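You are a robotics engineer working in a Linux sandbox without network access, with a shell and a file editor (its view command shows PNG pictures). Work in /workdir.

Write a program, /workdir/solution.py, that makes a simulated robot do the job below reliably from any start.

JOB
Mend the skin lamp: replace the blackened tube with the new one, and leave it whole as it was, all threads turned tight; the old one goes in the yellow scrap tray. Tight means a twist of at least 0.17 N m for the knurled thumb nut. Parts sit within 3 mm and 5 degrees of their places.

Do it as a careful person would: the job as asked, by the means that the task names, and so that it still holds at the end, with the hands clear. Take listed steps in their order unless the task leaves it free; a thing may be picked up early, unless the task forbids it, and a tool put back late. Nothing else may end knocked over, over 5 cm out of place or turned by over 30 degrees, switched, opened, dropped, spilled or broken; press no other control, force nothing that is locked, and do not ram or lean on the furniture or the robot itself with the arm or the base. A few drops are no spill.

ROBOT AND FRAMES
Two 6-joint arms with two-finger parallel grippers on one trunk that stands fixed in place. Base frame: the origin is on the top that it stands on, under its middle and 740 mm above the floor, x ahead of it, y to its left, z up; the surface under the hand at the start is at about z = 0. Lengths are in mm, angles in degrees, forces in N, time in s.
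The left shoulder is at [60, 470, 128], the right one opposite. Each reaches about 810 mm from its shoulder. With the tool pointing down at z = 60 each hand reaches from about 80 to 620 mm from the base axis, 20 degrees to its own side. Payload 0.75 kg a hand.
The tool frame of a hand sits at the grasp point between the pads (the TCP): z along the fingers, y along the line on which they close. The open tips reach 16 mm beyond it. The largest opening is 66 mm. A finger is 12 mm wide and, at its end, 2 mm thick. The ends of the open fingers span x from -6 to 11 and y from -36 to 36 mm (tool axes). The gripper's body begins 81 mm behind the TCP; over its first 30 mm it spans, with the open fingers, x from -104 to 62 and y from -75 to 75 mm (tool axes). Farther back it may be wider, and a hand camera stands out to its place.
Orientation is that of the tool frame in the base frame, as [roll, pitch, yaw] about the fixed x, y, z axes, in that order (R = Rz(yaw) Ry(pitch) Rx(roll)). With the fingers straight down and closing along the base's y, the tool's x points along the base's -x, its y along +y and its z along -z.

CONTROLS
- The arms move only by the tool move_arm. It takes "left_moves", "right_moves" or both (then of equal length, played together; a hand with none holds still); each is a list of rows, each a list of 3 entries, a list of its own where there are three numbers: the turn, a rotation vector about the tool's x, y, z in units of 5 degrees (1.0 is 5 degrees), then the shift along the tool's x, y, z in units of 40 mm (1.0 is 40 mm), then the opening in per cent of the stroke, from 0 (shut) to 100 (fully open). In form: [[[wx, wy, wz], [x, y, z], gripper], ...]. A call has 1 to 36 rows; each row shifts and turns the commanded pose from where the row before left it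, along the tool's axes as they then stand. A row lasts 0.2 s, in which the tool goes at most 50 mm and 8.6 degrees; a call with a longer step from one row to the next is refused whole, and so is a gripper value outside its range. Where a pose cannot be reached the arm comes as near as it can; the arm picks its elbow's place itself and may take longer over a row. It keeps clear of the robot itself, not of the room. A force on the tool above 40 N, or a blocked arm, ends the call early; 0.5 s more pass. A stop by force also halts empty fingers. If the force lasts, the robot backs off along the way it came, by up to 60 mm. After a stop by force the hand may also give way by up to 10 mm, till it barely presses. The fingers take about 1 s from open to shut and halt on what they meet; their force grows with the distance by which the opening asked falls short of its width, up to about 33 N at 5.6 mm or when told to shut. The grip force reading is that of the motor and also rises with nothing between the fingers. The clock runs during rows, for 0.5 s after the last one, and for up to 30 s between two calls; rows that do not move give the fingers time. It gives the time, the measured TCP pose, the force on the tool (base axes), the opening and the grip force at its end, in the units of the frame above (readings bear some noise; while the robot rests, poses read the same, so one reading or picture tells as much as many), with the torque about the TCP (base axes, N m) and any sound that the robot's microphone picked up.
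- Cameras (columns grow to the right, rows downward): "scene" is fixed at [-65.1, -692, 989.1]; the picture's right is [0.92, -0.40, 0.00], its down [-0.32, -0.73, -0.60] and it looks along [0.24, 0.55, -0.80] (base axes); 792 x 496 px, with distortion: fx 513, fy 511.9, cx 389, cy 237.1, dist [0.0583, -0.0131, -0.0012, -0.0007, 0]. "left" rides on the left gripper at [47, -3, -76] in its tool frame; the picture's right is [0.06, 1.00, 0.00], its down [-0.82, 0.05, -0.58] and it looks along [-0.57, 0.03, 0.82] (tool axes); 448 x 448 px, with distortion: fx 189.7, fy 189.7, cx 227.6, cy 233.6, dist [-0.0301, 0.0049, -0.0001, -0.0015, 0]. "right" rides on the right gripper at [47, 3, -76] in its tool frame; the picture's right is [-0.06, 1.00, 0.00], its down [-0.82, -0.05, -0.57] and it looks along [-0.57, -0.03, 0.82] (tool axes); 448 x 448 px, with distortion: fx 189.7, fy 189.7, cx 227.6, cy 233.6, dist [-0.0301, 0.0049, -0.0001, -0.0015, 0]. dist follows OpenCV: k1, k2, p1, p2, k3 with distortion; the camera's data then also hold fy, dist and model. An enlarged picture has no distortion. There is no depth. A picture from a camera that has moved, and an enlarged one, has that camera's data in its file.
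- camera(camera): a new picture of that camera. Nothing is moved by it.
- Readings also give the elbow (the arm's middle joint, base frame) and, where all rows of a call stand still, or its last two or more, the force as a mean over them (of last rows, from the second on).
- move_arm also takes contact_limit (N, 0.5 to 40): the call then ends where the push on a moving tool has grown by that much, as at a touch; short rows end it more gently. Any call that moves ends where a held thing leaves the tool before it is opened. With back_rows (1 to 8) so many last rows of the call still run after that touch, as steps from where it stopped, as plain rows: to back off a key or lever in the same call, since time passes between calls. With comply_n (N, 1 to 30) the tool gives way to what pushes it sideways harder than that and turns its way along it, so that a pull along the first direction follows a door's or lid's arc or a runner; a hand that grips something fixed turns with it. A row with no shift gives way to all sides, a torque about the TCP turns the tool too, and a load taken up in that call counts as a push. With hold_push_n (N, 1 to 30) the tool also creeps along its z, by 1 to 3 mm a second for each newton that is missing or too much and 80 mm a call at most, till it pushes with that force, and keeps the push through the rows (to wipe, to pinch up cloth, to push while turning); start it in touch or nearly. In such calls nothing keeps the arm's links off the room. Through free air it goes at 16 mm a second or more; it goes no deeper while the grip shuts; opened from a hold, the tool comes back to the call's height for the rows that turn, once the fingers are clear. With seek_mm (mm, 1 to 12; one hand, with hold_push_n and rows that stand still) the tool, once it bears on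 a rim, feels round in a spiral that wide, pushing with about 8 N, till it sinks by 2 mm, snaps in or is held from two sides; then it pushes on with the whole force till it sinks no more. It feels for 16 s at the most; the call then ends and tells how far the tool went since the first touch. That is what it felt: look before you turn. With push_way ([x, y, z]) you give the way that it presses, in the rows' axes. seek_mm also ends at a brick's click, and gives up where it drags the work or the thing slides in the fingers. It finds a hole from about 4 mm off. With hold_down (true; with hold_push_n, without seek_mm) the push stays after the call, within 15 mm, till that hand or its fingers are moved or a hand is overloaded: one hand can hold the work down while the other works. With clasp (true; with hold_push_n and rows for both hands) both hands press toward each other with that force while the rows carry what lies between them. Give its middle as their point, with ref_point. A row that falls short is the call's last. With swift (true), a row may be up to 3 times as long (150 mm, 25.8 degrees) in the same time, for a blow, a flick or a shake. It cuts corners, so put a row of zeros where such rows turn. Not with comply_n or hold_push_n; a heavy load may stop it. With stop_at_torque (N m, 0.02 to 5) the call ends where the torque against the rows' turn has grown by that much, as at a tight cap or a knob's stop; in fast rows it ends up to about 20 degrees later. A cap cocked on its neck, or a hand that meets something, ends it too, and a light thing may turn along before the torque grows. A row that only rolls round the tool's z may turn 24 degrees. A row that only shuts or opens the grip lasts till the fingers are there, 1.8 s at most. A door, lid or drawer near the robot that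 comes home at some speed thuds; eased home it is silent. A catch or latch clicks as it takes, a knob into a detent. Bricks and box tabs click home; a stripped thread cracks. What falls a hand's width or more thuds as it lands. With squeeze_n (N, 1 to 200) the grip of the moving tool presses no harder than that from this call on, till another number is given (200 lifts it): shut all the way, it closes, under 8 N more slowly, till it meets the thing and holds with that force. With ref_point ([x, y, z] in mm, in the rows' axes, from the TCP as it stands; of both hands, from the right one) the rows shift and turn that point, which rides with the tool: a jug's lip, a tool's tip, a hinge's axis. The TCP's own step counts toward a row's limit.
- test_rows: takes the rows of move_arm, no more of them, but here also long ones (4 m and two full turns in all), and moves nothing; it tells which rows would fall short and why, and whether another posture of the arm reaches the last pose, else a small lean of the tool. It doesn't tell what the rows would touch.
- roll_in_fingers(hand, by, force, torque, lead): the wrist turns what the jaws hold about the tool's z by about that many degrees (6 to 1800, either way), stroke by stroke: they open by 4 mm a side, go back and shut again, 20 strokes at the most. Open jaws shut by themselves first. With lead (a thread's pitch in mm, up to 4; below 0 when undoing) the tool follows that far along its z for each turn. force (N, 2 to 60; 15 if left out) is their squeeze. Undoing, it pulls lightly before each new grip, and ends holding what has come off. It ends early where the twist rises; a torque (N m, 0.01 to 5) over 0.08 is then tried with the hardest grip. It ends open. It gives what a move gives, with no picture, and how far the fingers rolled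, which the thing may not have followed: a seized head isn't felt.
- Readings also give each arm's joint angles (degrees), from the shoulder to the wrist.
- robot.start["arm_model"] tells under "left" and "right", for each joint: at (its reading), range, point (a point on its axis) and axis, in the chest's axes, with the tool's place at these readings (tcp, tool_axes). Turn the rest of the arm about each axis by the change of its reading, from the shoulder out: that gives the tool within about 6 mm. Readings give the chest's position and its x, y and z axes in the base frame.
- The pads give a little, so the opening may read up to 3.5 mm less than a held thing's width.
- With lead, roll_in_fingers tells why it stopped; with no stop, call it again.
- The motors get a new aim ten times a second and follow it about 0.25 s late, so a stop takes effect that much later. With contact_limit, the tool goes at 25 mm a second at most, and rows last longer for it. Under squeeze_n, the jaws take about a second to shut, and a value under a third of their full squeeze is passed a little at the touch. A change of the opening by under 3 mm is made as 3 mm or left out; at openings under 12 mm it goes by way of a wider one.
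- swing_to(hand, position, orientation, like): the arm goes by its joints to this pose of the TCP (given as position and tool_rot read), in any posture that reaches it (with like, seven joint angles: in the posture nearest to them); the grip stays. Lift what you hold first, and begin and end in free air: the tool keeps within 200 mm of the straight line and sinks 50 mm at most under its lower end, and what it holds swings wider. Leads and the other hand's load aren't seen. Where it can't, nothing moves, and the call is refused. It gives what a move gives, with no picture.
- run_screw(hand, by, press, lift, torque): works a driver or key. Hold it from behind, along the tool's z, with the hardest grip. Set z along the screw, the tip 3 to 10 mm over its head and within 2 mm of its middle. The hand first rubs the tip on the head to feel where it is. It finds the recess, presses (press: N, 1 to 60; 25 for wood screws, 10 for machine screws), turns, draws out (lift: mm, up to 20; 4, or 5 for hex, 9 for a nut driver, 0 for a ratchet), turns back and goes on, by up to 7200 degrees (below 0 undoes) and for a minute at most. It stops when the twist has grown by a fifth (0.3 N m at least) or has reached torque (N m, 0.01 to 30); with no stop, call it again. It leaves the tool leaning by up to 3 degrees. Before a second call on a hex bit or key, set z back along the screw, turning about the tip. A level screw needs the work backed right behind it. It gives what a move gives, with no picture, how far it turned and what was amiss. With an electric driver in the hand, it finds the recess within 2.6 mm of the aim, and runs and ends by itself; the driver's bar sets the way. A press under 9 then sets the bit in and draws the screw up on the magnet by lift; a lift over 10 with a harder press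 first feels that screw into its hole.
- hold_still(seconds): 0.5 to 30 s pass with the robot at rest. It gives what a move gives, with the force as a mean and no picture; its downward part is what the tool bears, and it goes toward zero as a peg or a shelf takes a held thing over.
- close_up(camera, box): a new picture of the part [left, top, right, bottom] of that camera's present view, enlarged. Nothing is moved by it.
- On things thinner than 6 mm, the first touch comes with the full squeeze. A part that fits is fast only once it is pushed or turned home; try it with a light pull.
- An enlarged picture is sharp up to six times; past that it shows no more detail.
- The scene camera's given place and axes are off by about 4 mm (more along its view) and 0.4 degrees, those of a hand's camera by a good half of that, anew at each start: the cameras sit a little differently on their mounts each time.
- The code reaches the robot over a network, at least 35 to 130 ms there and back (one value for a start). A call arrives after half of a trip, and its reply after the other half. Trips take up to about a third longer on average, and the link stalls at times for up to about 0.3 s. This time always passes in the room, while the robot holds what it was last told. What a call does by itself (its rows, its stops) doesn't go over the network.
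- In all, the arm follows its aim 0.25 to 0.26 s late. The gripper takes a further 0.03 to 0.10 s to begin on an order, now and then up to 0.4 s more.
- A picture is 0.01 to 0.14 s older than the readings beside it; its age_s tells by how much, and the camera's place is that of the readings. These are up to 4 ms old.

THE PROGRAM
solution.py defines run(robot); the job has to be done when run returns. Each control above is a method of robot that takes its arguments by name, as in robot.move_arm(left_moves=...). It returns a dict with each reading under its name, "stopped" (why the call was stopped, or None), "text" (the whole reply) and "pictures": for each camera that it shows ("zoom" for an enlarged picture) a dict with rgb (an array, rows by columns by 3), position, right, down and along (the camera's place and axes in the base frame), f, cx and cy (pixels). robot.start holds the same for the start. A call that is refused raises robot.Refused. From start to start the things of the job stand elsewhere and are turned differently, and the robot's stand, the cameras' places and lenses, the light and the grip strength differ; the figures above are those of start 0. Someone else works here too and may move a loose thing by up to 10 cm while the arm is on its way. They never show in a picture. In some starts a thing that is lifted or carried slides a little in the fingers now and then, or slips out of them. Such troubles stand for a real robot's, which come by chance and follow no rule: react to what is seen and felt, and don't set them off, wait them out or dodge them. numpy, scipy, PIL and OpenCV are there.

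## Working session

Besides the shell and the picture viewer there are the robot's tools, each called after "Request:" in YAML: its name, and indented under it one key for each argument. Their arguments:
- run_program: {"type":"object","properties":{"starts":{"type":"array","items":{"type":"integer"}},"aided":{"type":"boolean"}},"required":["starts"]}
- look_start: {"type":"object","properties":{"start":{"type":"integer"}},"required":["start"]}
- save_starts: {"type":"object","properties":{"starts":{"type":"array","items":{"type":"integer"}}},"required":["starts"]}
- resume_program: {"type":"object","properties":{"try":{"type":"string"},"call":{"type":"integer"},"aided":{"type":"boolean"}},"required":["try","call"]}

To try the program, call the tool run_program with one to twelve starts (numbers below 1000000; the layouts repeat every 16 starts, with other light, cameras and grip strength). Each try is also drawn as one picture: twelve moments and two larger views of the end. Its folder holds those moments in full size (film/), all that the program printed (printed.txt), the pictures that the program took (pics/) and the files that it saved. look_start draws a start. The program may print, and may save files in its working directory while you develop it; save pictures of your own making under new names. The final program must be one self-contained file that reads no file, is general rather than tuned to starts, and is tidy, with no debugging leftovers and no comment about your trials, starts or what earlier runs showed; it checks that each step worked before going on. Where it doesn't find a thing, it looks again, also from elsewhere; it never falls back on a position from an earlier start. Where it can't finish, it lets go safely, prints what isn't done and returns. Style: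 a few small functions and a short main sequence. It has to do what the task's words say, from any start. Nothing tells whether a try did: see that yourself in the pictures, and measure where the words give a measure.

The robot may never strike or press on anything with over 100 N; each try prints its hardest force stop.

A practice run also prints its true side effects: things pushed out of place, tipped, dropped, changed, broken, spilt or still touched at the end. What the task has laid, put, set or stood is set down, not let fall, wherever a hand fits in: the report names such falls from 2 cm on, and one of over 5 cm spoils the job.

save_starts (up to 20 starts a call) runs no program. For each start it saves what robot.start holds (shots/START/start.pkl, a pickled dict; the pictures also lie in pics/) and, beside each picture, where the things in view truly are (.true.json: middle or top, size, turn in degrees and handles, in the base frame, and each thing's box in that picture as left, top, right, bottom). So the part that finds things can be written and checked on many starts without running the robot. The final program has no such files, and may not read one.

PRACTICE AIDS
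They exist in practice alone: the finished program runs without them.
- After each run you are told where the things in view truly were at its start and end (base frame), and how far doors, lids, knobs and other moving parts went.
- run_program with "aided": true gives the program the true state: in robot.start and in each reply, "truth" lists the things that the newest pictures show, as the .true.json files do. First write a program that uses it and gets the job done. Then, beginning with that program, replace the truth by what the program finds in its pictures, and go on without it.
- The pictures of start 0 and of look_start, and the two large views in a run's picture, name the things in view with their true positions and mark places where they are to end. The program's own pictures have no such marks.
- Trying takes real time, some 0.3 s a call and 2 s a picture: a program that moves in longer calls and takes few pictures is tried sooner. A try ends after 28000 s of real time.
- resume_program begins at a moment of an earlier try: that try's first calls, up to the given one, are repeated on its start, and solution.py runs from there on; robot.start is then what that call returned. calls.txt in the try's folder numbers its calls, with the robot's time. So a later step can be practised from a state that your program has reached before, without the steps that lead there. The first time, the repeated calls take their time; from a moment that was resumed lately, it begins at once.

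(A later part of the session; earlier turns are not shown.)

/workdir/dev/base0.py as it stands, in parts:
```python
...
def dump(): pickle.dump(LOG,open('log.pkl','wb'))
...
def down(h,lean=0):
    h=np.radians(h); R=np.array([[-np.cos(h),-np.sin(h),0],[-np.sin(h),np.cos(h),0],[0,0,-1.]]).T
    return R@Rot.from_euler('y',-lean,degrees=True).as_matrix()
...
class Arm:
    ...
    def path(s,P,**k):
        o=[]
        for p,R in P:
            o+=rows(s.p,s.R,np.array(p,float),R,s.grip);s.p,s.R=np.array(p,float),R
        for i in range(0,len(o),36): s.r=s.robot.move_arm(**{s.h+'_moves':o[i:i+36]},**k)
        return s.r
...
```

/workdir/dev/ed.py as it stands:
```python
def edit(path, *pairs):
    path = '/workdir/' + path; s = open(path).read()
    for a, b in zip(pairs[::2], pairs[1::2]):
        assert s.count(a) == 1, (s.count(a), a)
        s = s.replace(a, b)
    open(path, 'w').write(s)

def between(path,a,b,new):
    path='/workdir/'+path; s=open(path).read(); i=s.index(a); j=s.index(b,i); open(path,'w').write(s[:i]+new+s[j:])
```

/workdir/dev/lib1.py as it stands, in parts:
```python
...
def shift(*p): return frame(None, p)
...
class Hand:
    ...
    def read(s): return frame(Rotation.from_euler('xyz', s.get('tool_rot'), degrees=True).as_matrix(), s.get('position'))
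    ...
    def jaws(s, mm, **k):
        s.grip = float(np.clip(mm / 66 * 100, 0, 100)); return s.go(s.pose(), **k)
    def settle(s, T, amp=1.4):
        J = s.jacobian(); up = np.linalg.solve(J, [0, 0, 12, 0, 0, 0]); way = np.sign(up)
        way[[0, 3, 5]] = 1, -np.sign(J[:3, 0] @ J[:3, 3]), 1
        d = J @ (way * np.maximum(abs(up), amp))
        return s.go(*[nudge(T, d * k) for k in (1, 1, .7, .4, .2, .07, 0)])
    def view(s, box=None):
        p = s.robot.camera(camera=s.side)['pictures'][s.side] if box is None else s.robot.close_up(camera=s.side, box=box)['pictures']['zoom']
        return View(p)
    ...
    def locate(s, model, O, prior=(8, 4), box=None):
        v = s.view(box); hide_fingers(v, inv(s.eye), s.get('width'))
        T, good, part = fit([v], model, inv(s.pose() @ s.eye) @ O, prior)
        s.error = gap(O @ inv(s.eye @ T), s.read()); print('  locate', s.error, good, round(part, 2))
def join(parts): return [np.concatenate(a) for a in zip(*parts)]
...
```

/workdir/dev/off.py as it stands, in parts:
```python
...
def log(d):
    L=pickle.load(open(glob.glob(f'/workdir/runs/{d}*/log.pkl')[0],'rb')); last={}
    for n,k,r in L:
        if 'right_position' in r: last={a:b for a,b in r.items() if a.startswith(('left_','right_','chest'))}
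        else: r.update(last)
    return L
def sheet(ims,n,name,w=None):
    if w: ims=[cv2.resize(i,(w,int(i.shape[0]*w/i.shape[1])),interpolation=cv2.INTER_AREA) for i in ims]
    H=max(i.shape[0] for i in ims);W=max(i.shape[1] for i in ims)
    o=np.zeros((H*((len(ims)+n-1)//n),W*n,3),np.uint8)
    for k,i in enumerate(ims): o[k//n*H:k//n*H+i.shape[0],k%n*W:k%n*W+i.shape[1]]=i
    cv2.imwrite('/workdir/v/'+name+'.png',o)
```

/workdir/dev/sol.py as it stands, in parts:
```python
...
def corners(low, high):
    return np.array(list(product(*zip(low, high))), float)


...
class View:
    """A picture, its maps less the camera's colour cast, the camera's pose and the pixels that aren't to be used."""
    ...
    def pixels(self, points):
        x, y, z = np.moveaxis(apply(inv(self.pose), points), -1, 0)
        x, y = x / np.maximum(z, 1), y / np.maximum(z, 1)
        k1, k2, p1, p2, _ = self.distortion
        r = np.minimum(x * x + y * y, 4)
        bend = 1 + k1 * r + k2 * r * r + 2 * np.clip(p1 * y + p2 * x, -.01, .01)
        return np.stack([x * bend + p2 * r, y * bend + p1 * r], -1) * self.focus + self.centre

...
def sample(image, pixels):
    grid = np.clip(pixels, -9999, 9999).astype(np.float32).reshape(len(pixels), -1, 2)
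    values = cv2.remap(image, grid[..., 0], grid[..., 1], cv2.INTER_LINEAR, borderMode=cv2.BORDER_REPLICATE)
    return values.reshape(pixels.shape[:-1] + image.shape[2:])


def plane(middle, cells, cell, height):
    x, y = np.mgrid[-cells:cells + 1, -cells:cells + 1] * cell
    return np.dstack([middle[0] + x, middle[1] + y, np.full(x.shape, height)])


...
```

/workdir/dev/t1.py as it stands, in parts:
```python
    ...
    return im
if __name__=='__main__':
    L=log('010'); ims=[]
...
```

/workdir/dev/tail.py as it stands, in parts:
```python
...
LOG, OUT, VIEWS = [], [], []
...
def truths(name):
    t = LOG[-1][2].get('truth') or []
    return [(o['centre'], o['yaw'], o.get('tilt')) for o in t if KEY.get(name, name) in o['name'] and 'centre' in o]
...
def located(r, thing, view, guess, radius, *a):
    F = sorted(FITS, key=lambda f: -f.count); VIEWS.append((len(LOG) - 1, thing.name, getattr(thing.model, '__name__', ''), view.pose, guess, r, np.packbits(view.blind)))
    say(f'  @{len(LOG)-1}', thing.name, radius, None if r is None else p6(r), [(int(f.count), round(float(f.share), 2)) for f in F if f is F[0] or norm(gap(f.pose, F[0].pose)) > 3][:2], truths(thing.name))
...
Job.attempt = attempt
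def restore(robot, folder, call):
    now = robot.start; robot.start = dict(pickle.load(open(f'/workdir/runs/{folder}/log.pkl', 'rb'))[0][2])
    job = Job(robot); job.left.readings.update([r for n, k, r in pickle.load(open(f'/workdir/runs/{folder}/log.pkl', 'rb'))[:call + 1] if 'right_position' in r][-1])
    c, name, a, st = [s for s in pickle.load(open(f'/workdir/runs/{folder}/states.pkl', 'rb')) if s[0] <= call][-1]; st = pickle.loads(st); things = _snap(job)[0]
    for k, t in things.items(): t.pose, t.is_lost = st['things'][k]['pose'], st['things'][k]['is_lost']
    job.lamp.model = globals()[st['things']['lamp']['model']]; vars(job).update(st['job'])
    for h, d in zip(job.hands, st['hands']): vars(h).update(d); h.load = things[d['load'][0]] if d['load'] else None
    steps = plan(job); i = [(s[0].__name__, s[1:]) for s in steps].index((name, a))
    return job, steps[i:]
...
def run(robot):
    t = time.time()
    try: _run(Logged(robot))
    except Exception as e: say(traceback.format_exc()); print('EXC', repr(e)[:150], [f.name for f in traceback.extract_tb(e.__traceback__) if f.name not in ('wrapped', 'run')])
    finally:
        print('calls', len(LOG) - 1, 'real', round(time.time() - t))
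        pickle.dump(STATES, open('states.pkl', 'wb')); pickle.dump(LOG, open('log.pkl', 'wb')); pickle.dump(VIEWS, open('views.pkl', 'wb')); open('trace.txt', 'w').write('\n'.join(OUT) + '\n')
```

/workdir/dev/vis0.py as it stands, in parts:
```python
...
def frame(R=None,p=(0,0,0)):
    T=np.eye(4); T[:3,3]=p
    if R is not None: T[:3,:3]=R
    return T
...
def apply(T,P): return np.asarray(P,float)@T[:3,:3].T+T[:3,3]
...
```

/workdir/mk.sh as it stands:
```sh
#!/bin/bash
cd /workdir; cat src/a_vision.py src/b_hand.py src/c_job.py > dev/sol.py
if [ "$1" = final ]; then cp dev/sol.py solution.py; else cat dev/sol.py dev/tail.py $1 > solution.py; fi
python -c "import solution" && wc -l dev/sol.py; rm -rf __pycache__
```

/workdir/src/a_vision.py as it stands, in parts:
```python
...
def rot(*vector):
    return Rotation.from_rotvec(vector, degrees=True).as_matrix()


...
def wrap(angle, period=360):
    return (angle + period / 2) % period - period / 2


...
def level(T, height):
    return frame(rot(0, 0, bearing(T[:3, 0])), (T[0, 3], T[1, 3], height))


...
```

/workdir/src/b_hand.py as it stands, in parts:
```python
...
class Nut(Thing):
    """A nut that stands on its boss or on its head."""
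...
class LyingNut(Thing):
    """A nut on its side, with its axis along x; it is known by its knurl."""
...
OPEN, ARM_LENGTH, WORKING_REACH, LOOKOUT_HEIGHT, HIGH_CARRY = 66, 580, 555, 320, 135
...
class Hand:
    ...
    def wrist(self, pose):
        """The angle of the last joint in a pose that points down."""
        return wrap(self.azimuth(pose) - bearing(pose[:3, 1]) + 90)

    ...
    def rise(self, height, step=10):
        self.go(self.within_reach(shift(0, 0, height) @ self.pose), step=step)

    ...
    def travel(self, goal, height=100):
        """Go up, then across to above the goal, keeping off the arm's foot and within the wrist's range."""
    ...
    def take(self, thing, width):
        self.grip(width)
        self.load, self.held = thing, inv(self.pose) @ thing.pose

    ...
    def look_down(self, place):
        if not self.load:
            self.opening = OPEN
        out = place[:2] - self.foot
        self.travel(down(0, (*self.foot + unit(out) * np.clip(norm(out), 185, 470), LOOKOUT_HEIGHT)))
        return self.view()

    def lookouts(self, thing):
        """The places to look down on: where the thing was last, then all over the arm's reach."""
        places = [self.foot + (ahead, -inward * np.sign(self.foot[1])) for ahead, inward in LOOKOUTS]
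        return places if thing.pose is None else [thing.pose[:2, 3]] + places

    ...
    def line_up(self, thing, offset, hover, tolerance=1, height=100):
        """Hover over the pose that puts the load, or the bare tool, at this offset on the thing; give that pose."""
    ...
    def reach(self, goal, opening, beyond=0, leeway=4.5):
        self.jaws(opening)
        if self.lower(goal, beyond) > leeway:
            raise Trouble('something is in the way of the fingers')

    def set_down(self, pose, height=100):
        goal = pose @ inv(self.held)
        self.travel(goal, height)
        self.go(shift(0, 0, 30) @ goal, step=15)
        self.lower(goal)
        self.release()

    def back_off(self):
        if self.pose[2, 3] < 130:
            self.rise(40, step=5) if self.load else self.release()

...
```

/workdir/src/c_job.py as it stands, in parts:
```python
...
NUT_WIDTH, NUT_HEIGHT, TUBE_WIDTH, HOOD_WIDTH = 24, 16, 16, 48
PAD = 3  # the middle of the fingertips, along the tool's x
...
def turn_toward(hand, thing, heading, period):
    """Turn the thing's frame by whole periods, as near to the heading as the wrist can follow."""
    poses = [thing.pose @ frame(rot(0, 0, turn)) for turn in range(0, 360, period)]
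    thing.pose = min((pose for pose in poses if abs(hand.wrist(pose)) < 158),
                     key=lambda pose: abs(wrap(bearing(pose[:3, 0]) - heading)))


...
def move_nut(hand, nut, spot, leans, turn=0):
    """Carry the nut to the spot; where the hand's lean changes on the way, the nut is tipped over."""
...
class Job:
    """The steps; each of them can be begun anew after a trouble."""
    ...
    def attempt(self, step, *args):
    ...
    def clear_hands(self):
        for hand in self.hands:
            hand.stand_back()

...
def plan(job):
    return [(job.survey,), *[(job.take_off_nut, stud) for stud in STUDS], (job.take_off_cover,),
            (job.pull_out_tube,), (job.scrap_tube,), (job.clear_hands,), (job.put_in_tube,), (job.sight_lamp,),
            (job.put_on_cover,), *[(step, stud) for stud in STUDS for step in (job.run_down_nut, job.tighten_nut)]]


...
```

```bash
cd /workdir && cat dev/x4.py dev/x3.py dev/mknuts.py dev/t32.py dev/pv.py; sed -n 236,250p runs/036_start37/calls.txt
```

```text
_run0 = _run
def _run(robot):
    rng = np.random.default_rng(int(robot.start['pictures']['scene']['rgb'].sum()))
    events = [('take_off_nut', (87,)), ('take_off_nut', (-87,)), ('take_off_cover', ()), ('scrap_tube', ()), ('put_in_tube', ()), ('put_on_cover', ()), ('run_down_nut', (87,)), ('run_down_nut', (-87,))]
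    todo = [events[i] for i in sorted(rng.choice(8, 3, replace=False))]; print('drops', todo)
    travel = Hand.travel
    def slipping(hand, goal, height=100):
        if not hand.load or STATES[-1][1:3] not in todo: return travel(hand, goal, height)
        todo.remove(STATES[-1][1:3]); P = hand.pose; part = rng.uniform(-.3, .95)
        if part > 0: travel(hand, frame(P, (*(P[:2, 3] + part ** 1.5 * (goal - P)[:2, 3]), max(height, P[2, 3]))), height)
        elif P[2, 3] < 60: hand.rise(40)
        say('DROP', hand.load.name, hand.pose[:3, 3]); hand.opening = min(66, float(hand.read('width')) + 12); hand.roll(0); hand.rise(25); hand.opening = 0; hand.roll(0)
    Hand.travel = slipping
    _run0(robot)
def _run(robot):
    job, steps = restore(robot, '030_start102', 436)
    job.left.load = None; job.old_tube.is_lost = True; job.left.opening = 6; job.right.opening = 24
    for step in steps[:2]: print(job.attempt(*step))
import sys; sys.path.insert(0,'/workdir/dev')
from sol import *
import pickle,glob,os
D=[]
for r in sorted(glob.glob('/workdir/runs/02[3-7]_*')+glob.glob('/workdir/runs/03[03-9]_*')):
    if not os.path.exists(r+'/views.pkl'): continue
    tr=open(r+'/trace.txt').read()
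    if 'find_nut' not in tr: continue
    V=pickle.load(open(r+'/views.pkl','rb')); L=pickle.load(open(r+'/log.pkl','rb')); seen=set()
    if 'truth' not in L[0][2] or len(V[0])<7: continue
    casts={}
    for side in ('left','right'):
        im=L[0][2]['pictures'][side]['rgb'][:200,:250].astype(float); casts[side]=np.median((im[...,1]-im[...,2])/(im[...,1]+im[...,2]+12))
    for v in V[::-1]:
        if 'nut' in v[1] and v[0] not in seen and (f'@{v[0]} {v[1]} 20 ' in tr or f'@{v[0]} {v[1]} 170 ' in tr):
            seen.add(v[0]); n,k,rep=L[v[0]]; side=k['camera']
            t=[(o['centre'],o['yaw'],o.get('tilt')) for o in rep.get('truth') or [] if 'nut' in o['name'] and 'centre' in o and o['centre'][2]<30]
            D.append(dict(run=r[14:17]+'_'+r[23:],call=v[0],name=v[1],pic=list(rep['pictures'].values())[0],far=f'@{v[0]} {v[1]} 170 ' in tr,pose=v[3],guess=v[4],res=v[5],blind=v[6],truth=t,cast=casts[side],side=side))
# thin out repeats
keep=[]
for d in D[::-1]:
    if not any(e['run']==d['run'] and str(e['truth'])==str(d['truth']) and norm(gap(e['pose'],d['pose']))<7 for e in keep): keep.append(d)
pickle.dump(keep,open('/workdir/dev/nuts.pkl','wb'))
from collections import Counter
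print(Counter((d['far'],d['name'],tuple(round(t[2]/90) for t in d['truth'])) for d in keep))
from t27 import *
old={}; exec(open('/workdir/src_v2/a_vision.py').read(),old); o=[]
for i in (285,282,99,110,336,32,105,367,224,300,617,297,460,26,173,250,398,350,47,23,346,566,364,344,563,409,406,288):
    d=N[i]; v=mk(d); c=[t for t in d['truth'] if 45<t[2]<135][0][0]
    T=LyingNut().locate(v,shift(c[0],c[1],0),35); K,A=old['knurl_score'](v,plane(T[:3,3],60,.5,22)); K=K[30:-30,30:-30]; A=A[30:-30,30:-30]
    o.append(round(wrap(bearing(T[:3,0])-A.flat[K.argmax()],180)))
print(o)
import sys; sys.path.insert(0,'/workdir/dev')
from off import *
L=log(sys.argv[1])
if len(sys.argv)==2: print([(i,n[:2],k['camera'][0]) for i,(n,k,r) in enumerate(L) if 'camera' in k])
else:
    ims=[]
    for i in map(int,sys.argv[3:]):
        im=list(L[i][2]['pictures'].values())[0]['rgb'][:,:,::-1]; im=(255*(im/255.)**.75).astype(np.uint8).copy(); cv2.putText(im,str(i),(5,20),0,.7,(0,0,255),2); ims.append(im)
    sheet(ims,int(sys.argv[2]),'a')
236 464.3 s move_arm
237 464.4 s camera
238 464.7 s close_up
239 469.4 s move_arm
240 469.5 s camera
241 469.8 s close_up
242 470.4 s camera
243 472.5 s move_arm
244 473.3 s move_arm
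245 481.1 s move_arm
246 485.1 s move_arm
247 485.2 s camera
248 487.3 s move_arm
249 488.1 s move_arm
250 490.6 s move_arm
```

```bash
cd /workdir && python - <<'EOF'
import sys; sys.path.insert(0,'dev')
from ed import *
edit('dev/tail.py',
"pickle.dump(LOG, open('log.pkl', 'wb'));","save_log();",
"def restore(robot, folder, call):\n    now = robot.start; robot.start = dict(pickle.load(open(f'/workdir/runs/{folder}/log.pkl', 'rb'))[0][2])\n    job = Job(robot); job.left.readings.update([r for n, k, r in pickle.load(open(f'/workdir/runs/{folder}/log.pkl', 'rb'))[:call + 1] if 'right_position' in r][-1])",
"""def save_log():
    out = []
    for n, k, r in LOG:
        r = dict(r)
        r['pictures'] = {c: dict(p, rgb=cv2.imencode('.png', p['rgb'])[1]) for c, p in (r.get('pictures') or {}).items() if n != 'move_arm'}
        out.append((n, k, r))
    data = pickle.dumps(out)
    for i in range(0, len(data), 30000000): open(f'log{i // 30000000:02d}.part', 'wb').write(data[i:i + 30000000])
def load_log(folder):
    import glob
    L = pickle.loads(b''.join(open(f, 'rb').read() for f in sorted(glob.glob(f'/workdir/runs/{folder}/log*.part'))))
    for n, k, r in L:
        for p in r['pictures'].values(): p['rgb'] = cv2.imdecode(p['rgb'], 1)
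    return L
def restore(robot, folder, call):
    L = load_log(folder); robot.start = dict(L[0][2])
    job = Job(robot); job.left.readings.update([r for n, k, r in L[:call + 1] if 'right_position' in r][-1])""",
"np.packbits(view.blind)","cv2.imencode('.png', view.blind)[1]")
EOF
cat dev/off.py | head -30; cat > dev/x5.py <<'EOF'
def _run(robot):
    robot.camera(camera='right'); robot.close_up(camera='right', box=[130,130,330,330]); robot.camera(camera='scene'); robot.close_up(camera='scene', box=[400,330,600,455])
EOF
./mk.sh dev/x5.py
```

```text
import numpy as np, cv2, json, pickle, glob
from scipy.spatial.transform import Rotation as Rot
np.set_printoptions(precision=2,suppress=True,linewidth=180)
def loadpic(n):
    d=json.load(open(n.replace('.png','.json'))); d={k:(np.array(v) if isinstance(v,list) else v) for k,v in d.items()}; d['rgb']=cv2.imread(n)[:,:,::-1].copy(); return d
def proj(p,X):
    R=np.array([p['right'],p['down'],p['along']]); c=(np.asarray(X,float)-p['position'])@R.T
    x=c[...,0]/c[...,2]; y=c[...,1]/c[...,2]
    if 'dist' in p:
        k1,k2,p1,p2,k3=p['dist']; r=x*x+y*y; s=1+k1*r+k2*r*r+k3*r**3
        x,y=x*s+2*p1*x*y+p2*(r+2*x*x), y*s+p1*(r+2*y*y)+2*p2*x*y
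    return np.stack([x*p['f']+p['cx'],y*p.get('fy',p['f'])+p['cy']],-1)
def ortho(p,x0,x1,y0,y1,z,s=4,grid=10):
    # columns: y ; rows: x
    ys=np.arange(y0,y1,1/s); xs=np.arange(x0,x1,1/s)
    Y,X=np.meshgrid(ys,xs); uv=proj(p,np.stack([X,Y,np.full_like(X,z)],-1)).astype(np.float32)
    im=cv2.remap(p['rgb'][:,:,::-1].copy(),uv[...,0],uv[...,1],cv2.INTER_LINEAR)
    return im
def log(d):
    L=pickle.load(open(glob.glob(f'/workdir/runs/{d}*/log.pkl')[0],'rb')); last={}
    for n,k,r in L:
        if 'right_position' in r: last={a:b for a,b in r.items() if a.startswith(('left_','right_','chest'))}
        else: r.update(last)
    return L
def sheet(ims,n,name,w=None):
    if w: ims=[cv2.resize(i,(w,int(i.shape[0]*w/i.shape[1])),interpolation=cv2.INTER_AREA) for i in ims]
    H=max(i.shape[0] for i in ims);W=max(i.shape[1] for i in ims)
    o=np.zeros((H*((len(ims)+n-1)//n),W*n,3),np.uint8)
    for k,i in enumerate(ims): o[k//n*H:k//n*H+i.shape[0],k%n*W:k%n*W+i.shape[1]]=i
    cv2.imwrite('/workdir/v/'+name+'.png',o)
1132 dev/sol.py
```

Request:
resume_program:
  try: "036_start37"
  call: 246
  aided: true

```text
start 37: the program ran to its end; ended at 486 s after 4 calls; force stops 0; side effects: none; picture: runs/037_start37/film.png
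truly, at the start (base frame, mm): lamp front cover middle [134.0, -130.0, 43.0], turned -90.0 degrees; white tube middle [84.0, -130.0, 30.0], turned -90.0 degrees; new tube middle [265.0, -341.0, 8.0], turned 86.0 degrees; knurled thumb nut middle [134.0, -43.0, 53.0], turned -90.0 degrees; knurled thumb nut middle [134.0, -217.0, 53.0], turned -90.0 degrees; blackened tube middle [184.0, -130.0, 30.0], turned -90.0 degrees; yellow scrap tray top [254.0, 160.0, 4.0], turned -90.0 degrees; lens tissue box middle [559.0, 420.0, 25.0], turned -79.0 degrees; leaflet middle [452.0, -223.0, 133.0], turned -102.0 degrees; tube packing rest middle [219.0, -477.0, 10.0], turned -98.0 degrees; skin lamp body middle [134.0, -198.0, 28.0], turned -90.0 degrees; yellow scrap tray middle [254.0, 160.0, 14.0], turned -90.0 degrees; drying beads tub middle [559.0, 800.0, 45.0], turned -102.0 degrees
truly, at the end (base frame, mm): lamp front cover middle [134.0, -135.0, 43.0], turned -89.0 degrees; white tube middle [84.0, -136.0, 30.0], turned -89.0 degrees; new tube middle [265.0, -341.0, 8.0], turned 86.0 degrees; knurled thumb nut middle [196.0, 17.0, 8.0], turned -162.0 degrees; knurled thumb nut middle [172.0, -274.0, 12.0], turned -162.0 degrees; blackened tube middle [184.0, -135.0, 30.0], turned -89.0 degrees; yellow scrap tray top [254.0, 160.0, 4.0], turned -90.0 degrees; skin lamp body middle [135.0, -203.0, 28.0], turned -89.0 degrees; tube packing rest middle [219.0, -477.0, 10.0], turned -98.0 degrees; leaflet middle [452.0, -223.0, 133.0], turned -102.0 degrees; lens tissue box middle [559.0, 420.0, 25.0], turned -79.0 degrees; yellow scrap tray middle [254.0, 160.0, 14.0], turned -90.0 degrees
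calls 4 real 2
```

```bash
cd /workdir && python - <<'EOF'
import sys; sys.path.insert(0,'dev')
from ed import *
edit('dev/off.py',"""    L=pickle.load(open(glob.glob(f'/workdir/runs/{d}*/log.pkl')[0],'rb')); last={}
    for n,k,r in L:
""","""    L=pickle.loads(b''.join(open(f,'rb').read() for f in sorted(glob.glob(f'/workdir/runs/{d}/log*.part')))); last={}
    for n,k,r in L:
        for p in r['pictures'].values(): p['rgb']=cv2.imdecode(p['rgb'],1)
""")
EOF
python dev/pv.py 037_start37 2 1 2; ls runs/037_start37
```

```text
calls.txt
film
film.png
log00.part
pics
printed.txt
solution.py
states.pkl
trace.txt
views.pkl
```

View /workdir/v/a.png

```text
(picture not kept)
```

```bash
cd /workdir && cat > dev/x6.py <<'EOF'
DATA = []
def _run(robot):
    rng = np.random.default_rng(int(robot.start['pictures']['scene']['rgb'].sum())); U = rng.uniform
    job = Job(robot); R, Lh = job.right, job.left
    def nuts(): return [(np.array(c), y, t) for c, y, t in truths('nut')]
    def keep(hand, view, place, far):
        n, k, r = LOG[-1]; p = dict(list(r['pictures'].values())[0]); p['rgb'] = cv2.imencode('.png', p['rgb'])[1]
        DATA.append(dict(pic=p, pose=view.pose, blind=cv2.imencode('.png', view.blind)[1], cast=hand.cast, far=far, place=np.array(place[:2]), truth=nuts(), side=hand.side, lamp=job.lamp.pose, seen_lamp=SEEN[0], tube=job.new_tube.pose, hand=hand.pose, call=len(LOG) - 1))
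    SEEN = [None]
    def far(hand, place):
        SEEN[0] = job.lamp.locate(hand.look_down(place), job.lamp.pose, 30, 10, 1.25)
        keep(hand, hand.view([135, 30, 315, 210]), place, True)
    def targets():
        L = job.lamp.pose; T = job.new_tube.pose
        c = [(apply(L, (U(-200, -125), -31, 0)), 180), (apply(L, (-115, -U(30, 70), 0)), 90), (apply(L, (U(-80, 80), -90, 0)), 180), (apply(L, (114, -U(0, 60), 0)), 270),
             (apply(L, (-120, -30, 0)), 135), (apply(L, (U(-190, -125), 31, 0)), 0), ((U(230, 280), 50, 0), 90), ((U(235, 300), U(-100, 0), 0), U(30, 150)), ((U(180, 215), U(-350, -300), 0), U(0, 120))]
        return [c[i] for i in rng.permutation(len(c))]
    try:
        for step in plan(job)[:3]:
            if not job.attempt(*step): return
        todo = targets(); off = np.zeros(3)
        for stud in (-87, 87):
            nut = job.nuts[stud]
            try:
                turn_toward(R, nut, 90, 5); move_nut(R, nut, job.clearing, (18, 18)); nut.pose = level(nut.pose, 0)
                turn_toward(R, nut, 90, 5); move_nut(R, nut, job.clearing, (-32, 50), 68)
            except job.troubles as e: print(e); R.back_off(); continue
            where, heading = job.clearing[:3, 3], 0
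            for k in range(3):
                try:
                    R.look_down(where); c, yaw, tilt = min(nuts(), key=lambda n: norm(n[0] - where))
                    heading = heading + wrap(yaw - heading, 90)
                    if abs(R.wrist(down(heading, c))) > 165: heading += 180
                    ln = LyingNut(); ln.share = .05; ln.pose, ln.is_lost = frame(rot(0, 0, heading), (*(c + off)[:2], 0)), False
                    grasp = down(0, 9 * Z) @ shift(-PAD, 0, -10)
                    if k == 0: goal = R.line_up(ln, grasp, 50, 2)
                    else: goal = ln.pose @ grasp; R.travel(goal); R.settle(shift(0, 0, 55) @ goal, 1.5)
                    R.reach(goal, 36, 3, 8); R.jaws(0); R.take(ln, NUT_HEIGHT if R.read('width') < 19 else NUT_WIDTH)
                    where, heading = todo.pop(); where = np.array(where, float); heading += U(-20, 20)
                    if abs(R.wrist(down(heading, where))) > 150: heading += 180
                    R.travel(down(heading, where)); R.view(); mine = apply(R.pose @ R.held, 12 * Z); off = (mine - min(nuts(), key=lambda n: norm(n[0] - mine))[0]) * [1, 1, 0]
                    R.set_down(frame(rot(0, 0, heading), where))
                except job.troubles as e: print(e); R.back_off()
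                R.jaws(OPEN); far(R, where + [U(-40, 40), U(-40, 40), 0]); R.view(); c, yaw, tilt = min(nuts(), key=lambda n: norm(n[0] - where)); where = c
                for place in sorted(R.lookouts(Nut()), key=lambda p: norm(p - c[:2]))[:2]: far(R, place)
                for j, h in enumerate(yaw + np.array([0, 90, 180, 270])):
                    aim = down(h, (*(c + off)[:2] + U(-6, 6, 2), (100, 88)[(j + k) % 2]), (18, 18, 0, -20)[rng.integers(4)])
                    if abs(R.wrist(aim)) < 158:
                        try: R.travel(aim, 88); keep(R, R.view(), aim[:2, 3], False)
                        except job.troubles as e: pass
                R.rise(40)
        for hand in (R, Lh):
            job.clear_hands()
            for place in hand.lookouts(Nut()): far(hand, place)
    finally:
        pickle.dump(DATA, open('data.pkl', 'wb')); print(len(DATA)); del LOG[1:]
EOF
./mk.sh dev/x6.py
```

```text
1132 dev/sol.py
```

Request:
run_program:
  starts: [37,38,39,40,41,42,43,44,45,46]
  aided: true

```text
start 37: the program ran to its end; ended at 851 s after 415 calls; force stops 1, the hardest at 45 N; side effects: none; picture: runs/038_start37/film.png
truly, at the start (base frame, mm): lamp front cover middle [134.0, -130.0, 43.0], turned -90.0 degrees; white tube middle [84.0, -130.0, 30.0], turned -90.0 degrees; new tube middle [265.0, -341.0, 8.0], turned 86.0 degrees; knurled thumb nut middle [134.0, -43.0, 53.0], turned -90.0 degrees; knurled thumb nut middle [134.0, -217.0, 53.0], turned -90.0 degrees; blackened tube middle [184.0, -130.0, 30.0], turned -90.0 degrees; yellow scrap tray top [254.0, 160.0, 4.0], turned -90.0 degrees; lens tissue box middle [559.0, 420.0, 25.0], turned -79.0 degrees; leaflet middle [452.0, -223.0, 133.0],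 turned -102.0 degrees; tube packing rest middle [219.0, -477.0, 10.0], turned -98.0 degrees; skin lamp body middle [134.0, -198.0, 28.0], turned -90.0 degrees; yellow scrap tray middle [254.0, 160.0, 14.0], turned -90.0 degrees; drying beads tub middle [559.0, 800.0, 45.0], turned -102.0 degrees
truly, at the end (base frame, mm): 
27
EXC ValueError('min() iterable argument is empty') ['_run']
calls 0 real 703

start 38: the program ran to its end; ended at 855 s after 410 calls; force stops 0; side effects: none; picture: runs/038_start38/film.png
truly, at the start (base frame, mm): lamp front cover middle [134.0, -130.0, 43.0], turned -90.0 degrees; white tube middle [84.0, -130.0, 30.0], turned -90.0 degrees; new tube middle [337.0, -359.0, 11.0], turned -17.0 degrees; knurled thumb nut middle [134.0, -43.0, 53.0], turned -90.0 degrees; knurled thumb nut middle [134.0, -217.0, 53.0], turned -90.0 degrees; blackened tube middle [184.0, -130.0, 30.0], turned -90.0 degrees; yellow scrap tray top [254.0, 160.0, 4.0], turned -90.0 degrees; lens tissue box middle [559.0, 420.0, 25.0], turned -79.0 degrees; tube packing rest middle [372.0, -406.0, 10.0], turned -124.0 degrees; yellow scrap tray middle [254.0, 160.0, 14.0], turned -90.0 degrees; drying beads tub middle [559.0, 800.0, 45.0], turned -102.0 degrees; leaflet middle [480.0, -68.0, 133.0], turned -101.0 degrees; skin lamp body middle [134.0, -198.0, 28.0], turned -90.0 degrees
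truly, at the end (base frame, mm): lamp front cover middle [129.0, -135.0, 43.0], turned -89.0 degrees; white tube middle [80.0, -136.0, 30.0], turned -89.0 degrees; new tube middle [337.0, -359.0, 11.0], turned -17.0 degrees; knurled thumb nut middle [271.0, -740.0, 8.0], turned 11.0 degrees; knurled thumb nut middle [194.0, -248.0, 10.0], turned 103.0 degrees; blackened tube middle [180.0, -135.0, 30.0], turned -89.0 degrees; yellow scrap tray top [254.0, 160.0, 4.0], turned -90.0 degrees; yellow scrap tray middle [254.0, 160.0, 14.0], turned -90.0 degrees; tube packing rest middle [372.0, -406.0, 10.0], turned -124.0 degrees; skin lamp body middle [131.0, -203.0, 28.0], turned -89.0 degrees; leaflet middle [480.0, -68.0, 133.0], turned -101.0 degrees
something is in the way of the fingers
36
calls 0 real 694

start 39: the program ran to its end; ended at 1010 s after 503 calls; force stops 0; side effects: none; picture: runs/038_start39/film.png
truly, at the start (base frame, mm): lamp front cover middle [134.0, -130.0, 43.0], turned -90.0 degrees; white tube middle [84.0, -130.0, 30.0], turned -90.0 degrees; new tube middle [298.0, -407.0, 12.0], turned -154.0 degrees; knurled thumb nut middle [134.0, -43.0, 53.0], turned -90.0 degrees; knurled thumb nut middle [134.0, -217.0, 53.0], turned -90.0 degrees; blackened tube middle [184.0, -130.0, 30.0], turned -90.0 degrees; yellow scrap tray top [254.0, 160.0, 4.0], turned -90.0 degrees; tube packing rest middle [315.0, -374.0, 10.0], turned -93.0 degrees; leaflet middle [494.0, -112.0, 133.0], turned -81.0 degrees; yellow scrap tray middle [254.0, 160.0, 14.0], turned -90.0 degrees; skin lamp body middle [134.0, -198.0, 28.0], turned -90.0 degrees
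truly, at the end (base frame, mm): lamp front cover middle [133.0, -138.0, 43.0], turned -88.0 degrees; white tube middle [83.0, -140.0, 30.0], turned -88.0 degrees; new tube middle [298.0, -407.0, 12.0], turned -154.0 degrees; knurled thumb nut middle [176.0, -252.0, 8.0], turned -1.0 degrees; knurled thumb nut middle [263.0, -12.0, 12.0], turned 50.0 degrees; blackened tube middle [183.0, -138.0, 30.0], turned -88.0 degrees; yellow scrap tray middle [254.0, 162.0, 14.0], turned -90.0 degrees; skin lamp body middle [135.0, -206.0, 28.0], turned -88.0 degrees; tube packing rest middle [315.0, -374.0, 10.0], turned -93.0 degrees; leaflet middle [494.0, -112.0, 133.0], turned -81.0 degrees
53
calls 0 real 773

start 40: the program ran to its end; ended at 837 s after 415 calls; force stops 0; side effects: none; picture: runs/038_start40/film.png
truly, at the start (base frame, mm): lamp front cover middle [134.0, -130.0, 43.0], turned -90.0 degrees; white tube middle [84.0, -130.0, 30.0], turned -90.0 degrees; new tube middle [350.0, -358.0, 10.0], turned 24.0 degrees; knurled thumb nut middle [134.0, -43.0, 53.0], turned -90.0 degrees; knurled thumb nut middle [134.0, -217.0, 53.0], turned -90.0 degrees; blackened tube middle [184.0, -130.0, 30.0], turned -90.0 degrees; yellow scrap tray top [254.0, 160.0, 4.0], turned -90.0 degrees; lens tissue box middle [559.0, 420.0, 25.0], turned -79.0 degrees; tube packing rest middle [266.0, -400.0, 10.0], turned -79.0 degrees; skin lamp body middle [134.0, -198.0, 28.0], turned -90.0 degrees; yellow scrap tray middle [254.0, 160.0, 14.0], turned -90.0 degrees; leaflet middle [495.0, -86.0, 133.0], turned -89.0 degrees; drying beads tub middle [559.0, 800.0, 45.0], turned -102.0 degrees
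truly, at the end (base frame, mm): 
27
EXC ValueError('min() iterable argument is empty') ['_run']
calls 0 real 697

start 41: the program ran to its end; ended at 994 s after 503 calls; force stops 1, the hardest at 40 N; side effects: none; picture: runs/038_start41/film.png
truly, at the start (base frame, mm): lamp front cover middle [134.0, -130.0, 43.0], turned -90.0 degrees; white tube middle [84.0, -130.0, 30.0], turned -90.0 degrees; new tube middle [222.0, -646.0, 8.0], turned 46.0 degrees; knurled thumb nut middle [134.0, -43.0, 53.0], turned -90.0 degrees; knurled thumb nut middle [134.0, -217.0, 53.0], turned -90.0 degrees; blackened tube middle [184.0, -130.0, 30.0], turned -90.0 degrees; yellow scrap tray top [254.0, 160.0, 4.0], turned -90.0 degrees; tube packing rest middle [194.0, -511.0, 10.0], turned -110.0 degrees; lens tissue box middle [559.0, 420.0, 25.0], turned -79.0 degrees; leaflet middle [472.0, -217.0, 133.0], turned -81.0 degrees; skin lamp body middle [134.0, -197.0, 28.0], turned -90.0 degrees; yellow scrap tray middle [254.0, 160.0, 14.0], turned -90.0 degrees; drying beads tub middle [559.0, 800.0, 45.0], turned -102.0 degrees
truly, at the end (base frame, mm): lamp front cover middle [133.0, -134.0, 43.0], turned -92.0 degrees; white tube middle [83.0, -134.0, 30.0], turned -92.0 degrees; new tube middle [222.0, -646.0, 8.0], turned 46.0 degrees; knurled thumb nut middle [283.0, -19.0, 12.0], turned -20.0 degrees; knurled thumb nut middle [163.0, -249.0, 8.0], turned 19.0 degrees; blackened tube middle [183.0, -137.0, 30.0], turned -92.0 degrees; yellow scrap tray top [254.0, 162.0, 4.0], turned -90.0 degrees; yellow scrap tray middle [254.0, 162.0, 14.0], turned -90.0 degrees; skin lamp body middle [131.0, -203.0, 28.0], turned -92.0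 degrees; tube packing rest middle [194.0, -511.0, 10.0], turned -110.0 degrees; leaflet middle [472.0, -217.0, 133.0], turned -81.0 degrees
stopped in row 5 (right hand): the force on the tool passed its limit at 40 N (the readings are from after the stop); the commanded pose is now the measured one
something is in the way of the fingers
53
calls 0 real 783

start 42: the program ran to its end; ended at 631 s after 314 calls; force stops 0; side effects: none; picture: runs/038_start42/film.png
truly, at the start (base frame, mm): lamp front cover middle [134.0, -130.0, 43.0], turned -90.0 degrees; white tube middle [84.0, -130.0, 30.0], turned -90.0 degrees; new tube middle [302.0, -351.0, 8.0], turned -165.0 degrees; knurled thumb nut middle [134.0, -43.0, 53.0], turned -90.0 degrees; knurled thumb nut middle [134.0, -217.0, 53.0], turned -90.0 degrees; blackened tube middle [184.0, -130.0, 30.0], turned -90.0 degrees; yellow scrap tray top [254.0, 160.0, 4.0], turned -90.0 degrees; tube packing rest middle [306.0, -488.0, 10.0], turned -66.0 degrees; lens tissue box middle [559.0, 420.0, 25.0], turned -79.0 degrees; drying beads tub middle [559.0, 800.0, 45.0], turned -102.0 degrees; yellow scrap tray middle [254.0, 160.0, 14.0], turned -90.0 degrees; skin lamp body middle [134.0, -198.0, 28.0], turned -90.0 degrees
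truly, at the end (base frame, mm): 
something is in the way of the fingers
the fingers shut to 19.5 mm instead of 24 mm
something is in the way of the fingers
13
EXC ValueError('min() iterable argument is empty') ['_run']
calls 0 real 535

start 43: the program ran to its end; ended at 774 s after 381 calls; force stops 0; side effects: none; picture: runs/038_start43/film.png
truly, at the start (base frame, mm): lamp front cover middle [134.0, -130.0, 43.0], turned -90.0 degrees; white tube middle [84.0, -130.0, 30.0], turned -90.0 degrees; new tube middle [296.0, -394.0, 10.0], turned -90.0 degrees; knurled thumb nut middle [134.0, -43.0, 53.0], turned -90.0 degrees; knurled thumb nut middle [134.0, -217.0, 53.0], turned -90.0 degrees; blackened tube middle [184.0, -130.0, 30.0], turned -90.0 degrees; yellow scrap tray top [254.0, 160.0, 4.0], turned -90.0 degrees; yellow scrap tray middle [254.0, 160.0, 14.0], turned -90.0 degrees; tube packing rest middle [275.0, -460.0, 10.0], turned -67.0 degrees; leaflet middle [473.0, -198.0, 133.0], turned -97.0 degrees; skin lamp body middle [134.0, -198.0, 28.0], turned -90.0 degrees
truly, at the end (base frame, mm): lamp front cover middle [132.0, -136.0, 43.0], turned -89.0 degrees; white tube middle [83.0, -138.0, 30.0], turned -89.0 degrees; new tube middle [344.0, -405.0, 8.0], turned -93.0 degrees; knurled thumb nut middle [251.0, -36.0, 8.0], turned -50.0 degrees; knurled thumb nut middle [293.0, -268.0, 12.0], turned -141.0 degrees; blackened tube middle [183.0, -136.0, 30.0], turned -89.0 degrees; yellow scrap tray top [252.0, 162.0, 4.0], turned -91.0 degrees; tube packing rest middle [275.0, -460.0, 10.0], turned -67.0 degrees; yellow scrap tray middle [252.0, 162.0, 14.0], turned -91.0 degrees; skin lamp body middle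 [134.0, -204.0, 28.0], turned -89.0 degrees; leaflet middle [473.0, -198.0, 133.0], turned -97.0 degrees
the nut slipped out of the fingers
37
calls 0 real 611

start 44: the program ran to its end; ended at 711 s after 364 calls; force stops 0; side effects: none; picture: runs/038_start44/film.png
truly, at the start (base frame, mm): lamp front cover middle [134.0, -130.0, 43.0], turned -90.0 degrees; white tube middle [84.0, -130.0, 30.0], turned -90.0 degrees; new tube middle [280.0, -277.0, 8.0], turned 133.0 degrees; knurled thumb nut middle [134.0, -43.0, 53.0], turned -90.0 degrees; knurled thumb nut middle [134.0, -217.0, 53.0], turned -90.0 degrees; blackened tube middle [184.0, -130.0, 30.0], turned -90.0 degrees; yellow scrap tray top [254.0, 160.0, 4.0], turned -90.0 degrees; tube packing rest middle [254.0, -470.0, 10.0], turned -90.0 degrees; lens tissue box middle [559.0, 420.0, 25.0], turned -79.0 degrees; leaflet middle [497.0, -143.0, 133.0], turned -87.0 degrees; skin lamp body middle [134.0, -198.0, 28.0], turned -90.0 degrees; drying beads tub middle [559.0, 800.0, 45.0], turned -102.0 degrees; yellow scrap tray middle [254.0, 160.0, 14.0], turned -90.0 degrees
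truly, at the end (base frame, mm): lamp front cover middle [133.0, -139.0, 43.0], turned -89.0 degrees; white tube middle [83.0, -139.0, 30.0], turned -89.0 degrees; new tube middle [280.0, -277.0, 8.0], turned 133.0 degrees; knurled thumb nut middle [286.0, -19.0, 8.0], turned -151.0 degrees; knurled thumb nut middle [284.0, -102.0, 12.0], turned -50.0 degrees; blackened tube middle [183.0, -138.0, 30.0], turned -89.0 degrees; yellow scrap tray top [254.0, 165.0, 4.0], turned -90.0 degrees; tube packing rest middle [254.0, -470.0, 10.0], turned -90.0 degrees; skin lamp body middle [134.0, -206.0, 28.0], turned -89.0 degrees; yellow scrap tray middle [254.0, 165.0, 14.0], turned -90.0 degrees; leaflet middle [497.0, -143.0, 133.0], turned -87.0 degrees
the nut isn't where it was
36
calls 0 real 586

start 45: the program ran to its end; ended at 1846 s after 919 calls; force stops 0; side effects: none; picture: runs/038_start45/film.png
truly, at the start (base frame, mm): lamp front cover middle [134.0, -130.0, 43.0], turned -90.0 degrees; white tube middle [84.0, -130.0, 30.0], turned -90.0 degrees; new tube middle [325.0, -401.0, 8.0], turned 81.0 degrees; knurled thumb nut middle [134.0, -43.0, 53.0], turned -90.0 degrees; knurled thumb nut middle [134.0, -217.0, 53.0], turned -90.0 degrees; blackened tube middle [184.0, -130.0, 30.0], turned -90.0 degrees; yellow scrap tray top [254.0, 160.0, 4.0], turned -90.0 degrees; tube packing rest middle [254.0, -470.0, 10.0], turned -90.0 degrees; lens tissue box middle [559.0, 420.0, 25.0], turned -79.0 degrees; leaflet middle [482.0, -243.0, 133.0], turned -96.0 degrees; skin lamp body middle [134.0, -198.0, 28.0], turned -90.0 degrees; yellow scrap tray middle [254.0, 160.0, 14.0], turned -90.0 degrees; drying beads tub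 middle [559.0, 800.0, 45.0], turned -102.0 degrees
truly, at the end (base frame, mm): lamp front cover middle [137.0, -130.0, 43.0], turned -86.0 degrees; white tube middle [87.0, -135.0, 30.0], turned -86.0 degrees; new tube middle [325.0, -401.0, 8.0], turned 81.0 degrees; knurled thumb nut middle [205.0, -290.0, 8.0], turned 155.0 degrees; knurled thumb nut middle [176.0, -253.0, 12.0], turned 123.0 degrees; blackened tube middle [187.0, -128.0, 30.0], turned -86.0 degrees; yellow scrap tray top [254.0, 160.0, 4.0], turned -90.0 degrees; tube packing rest middle [254.0, -470.0, 10.0], turned -90.0 degrees; skin lamp body middle [141.0, -199.0, 28.0], turned -86.0 degrees; yellow scrap tray middle [254.0, 160.0, 14.0], turned -90.0 degrees; leaflet middle [482.0, -243.0, 133.0], turned -96.0 degrees
take_off_nut: the nut slipped out of the fingers
take_off_nut: the nut isn't on its stud
take_off_nut: something is in the way of the fingers
something is in the way of the fingers
something is in the way of the fingers
something is in the way of the fingers
54
calls 0 real 1333

start 46: the program ran to its end; ended at 981 s after 501 calls; force stops 0; side effects: none; picture: runs/038_start46/film.png
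truly, at the start (base frame, mm): lamp front cover middle [134.0, -130.0, 43.0], turned -90.0 degrees; white tube middle [84.0, -130.0, 30.0], turned -90.0 degrees; new tube middle [333.0, -493.0, 8.0], turned 97.0 degrees; knurled thumb nut middle [134.0, -43.0, 53.0], turned -90.0 degrees; knurled thumb nut middle [134.0, -217.0, 53.0], turned -90.0 degrees; blackened tube middle [184.0, -130.0, 30.0], turned -90.0 degrees; yellow scrap tray top [254.0, 160.0, 4.0], turned -90.0 degrees; leaflet middle [449.0, -168.0, 133.0], turned -86.0 degrees; lens tissue box middle [559.0, 420.0, 25.0], turned -79.0 degrees; tube packing rest middle [254.0, -470.0, 10.0], turned -90.0 degrees; skin lamp body middle [134.0, -198.0, 28.0], turned -90.0 degrees; yellow scrap tray middle [254.0, 160.0, 14.0], turned -90.0 degrees
truly, at the end (base frame, mm): lamp front cover middle [134.0, -138.0, 43.0], turned -88.0 degrees; white tube middle [84.0, -140.0, 30.0], turned -87.0 degrees; new tube middle [333.0, -493.0, 8.0], turned 97.0 degrees; knurled thumb nut middle [249.0, 55.0, 12.0], turned -14.0 degrees; knurled thumb nut middle [-21.0, -344.0, 12.0], turned -172.0 degrees; blackened tube middle [184.0, -136.0, 30.0], turned -87.0 degrees; yellow scrap tray top [254.0, 163.0, 4.0], turned -90.0 degrees; tube packing rest middle [254.0, -470.0, 10.0], turned -90.0 degrees; yellow scrap tray middle [254.0, 163.0, 14.0], turned -90.0 degrees; skin lamp body middle [137.0, -205.0, 28.0], turned -87.0 degrees; leaflet middle [449.0, -168.0, 133.0], turned -86.0 degrees
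the right arm can't get there
the right arm can't get there
the right arm can't get there
something is in the way of the fingers
something is in the way of the fingers
54
calls 0 real 737
```

```bash
cd /workdir && cat > dev/k1.py <<'EOF'
import sys; sys.path.insert(0,'/workdir/dev')
from sol import *
import pickle,glob
from off import sheet
N=[]
for f in sorted(glob.glob('/workdir/runs/*/data.pkl')):
    for d in pickle.load(open(f,'rb')): d['run']=f[14:17]+'_'+f.split('start')[1][:-9]; N.append(d)
def mk(d):
    v=View(dict(d['pic'],rgb=cv2.imdecode(d['pic']['rgb'],1)),d['cast']); v.pose=d['pose']; v.blind=cv2.imdecode(d['blind'],0); return v
def lying(d,v):
    out=[]
    for c,y,t in d['truth']:
        if 60<t<120 and c[2]<15 and (abs(c[:2]-d['place'])<(160 if d['far'] else 20)).all() and not sample(v.blind,v.pixels(c+corners((-6,-6,0),(6,6,6)))).any(): out.append((c,y))
    return out
if __name__=='__main__':
    F=[];Q=[]
    for i,d in enumerate(N):
        v=mk(d)
        for c,y in lying(d,v):
            im=sample(v.rgb,v.pixels(plane(c,44,.75,14)))[:,:,::-1]; im=(255*(im/255)**.75).astype(np.uint8).copy(); cv2.putText(im,str(i),(1,10),0,.35,(0,0,255),1)
            (F if d['far'] else Q).append(im)
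    print(len(N),len(F),len(Q)); sheet(F[::2]+Q[::2],15,'a')
EOF
python dev/k1.py; python -c "
import pickle; D=pickle.load(open('/workdir/dev/lying.pkl','rb')); print(len(D), type(D[0]), D[0].keys() if isinstance(D[0],dict) else [type(x) for x in D[0]])"
```

```text
390 112 102
43 <class 'dict'> dict_keys(['run', 'c', 'pic', 'pose', 'guess', 'lamp', 'nuts', 'blind'])
```

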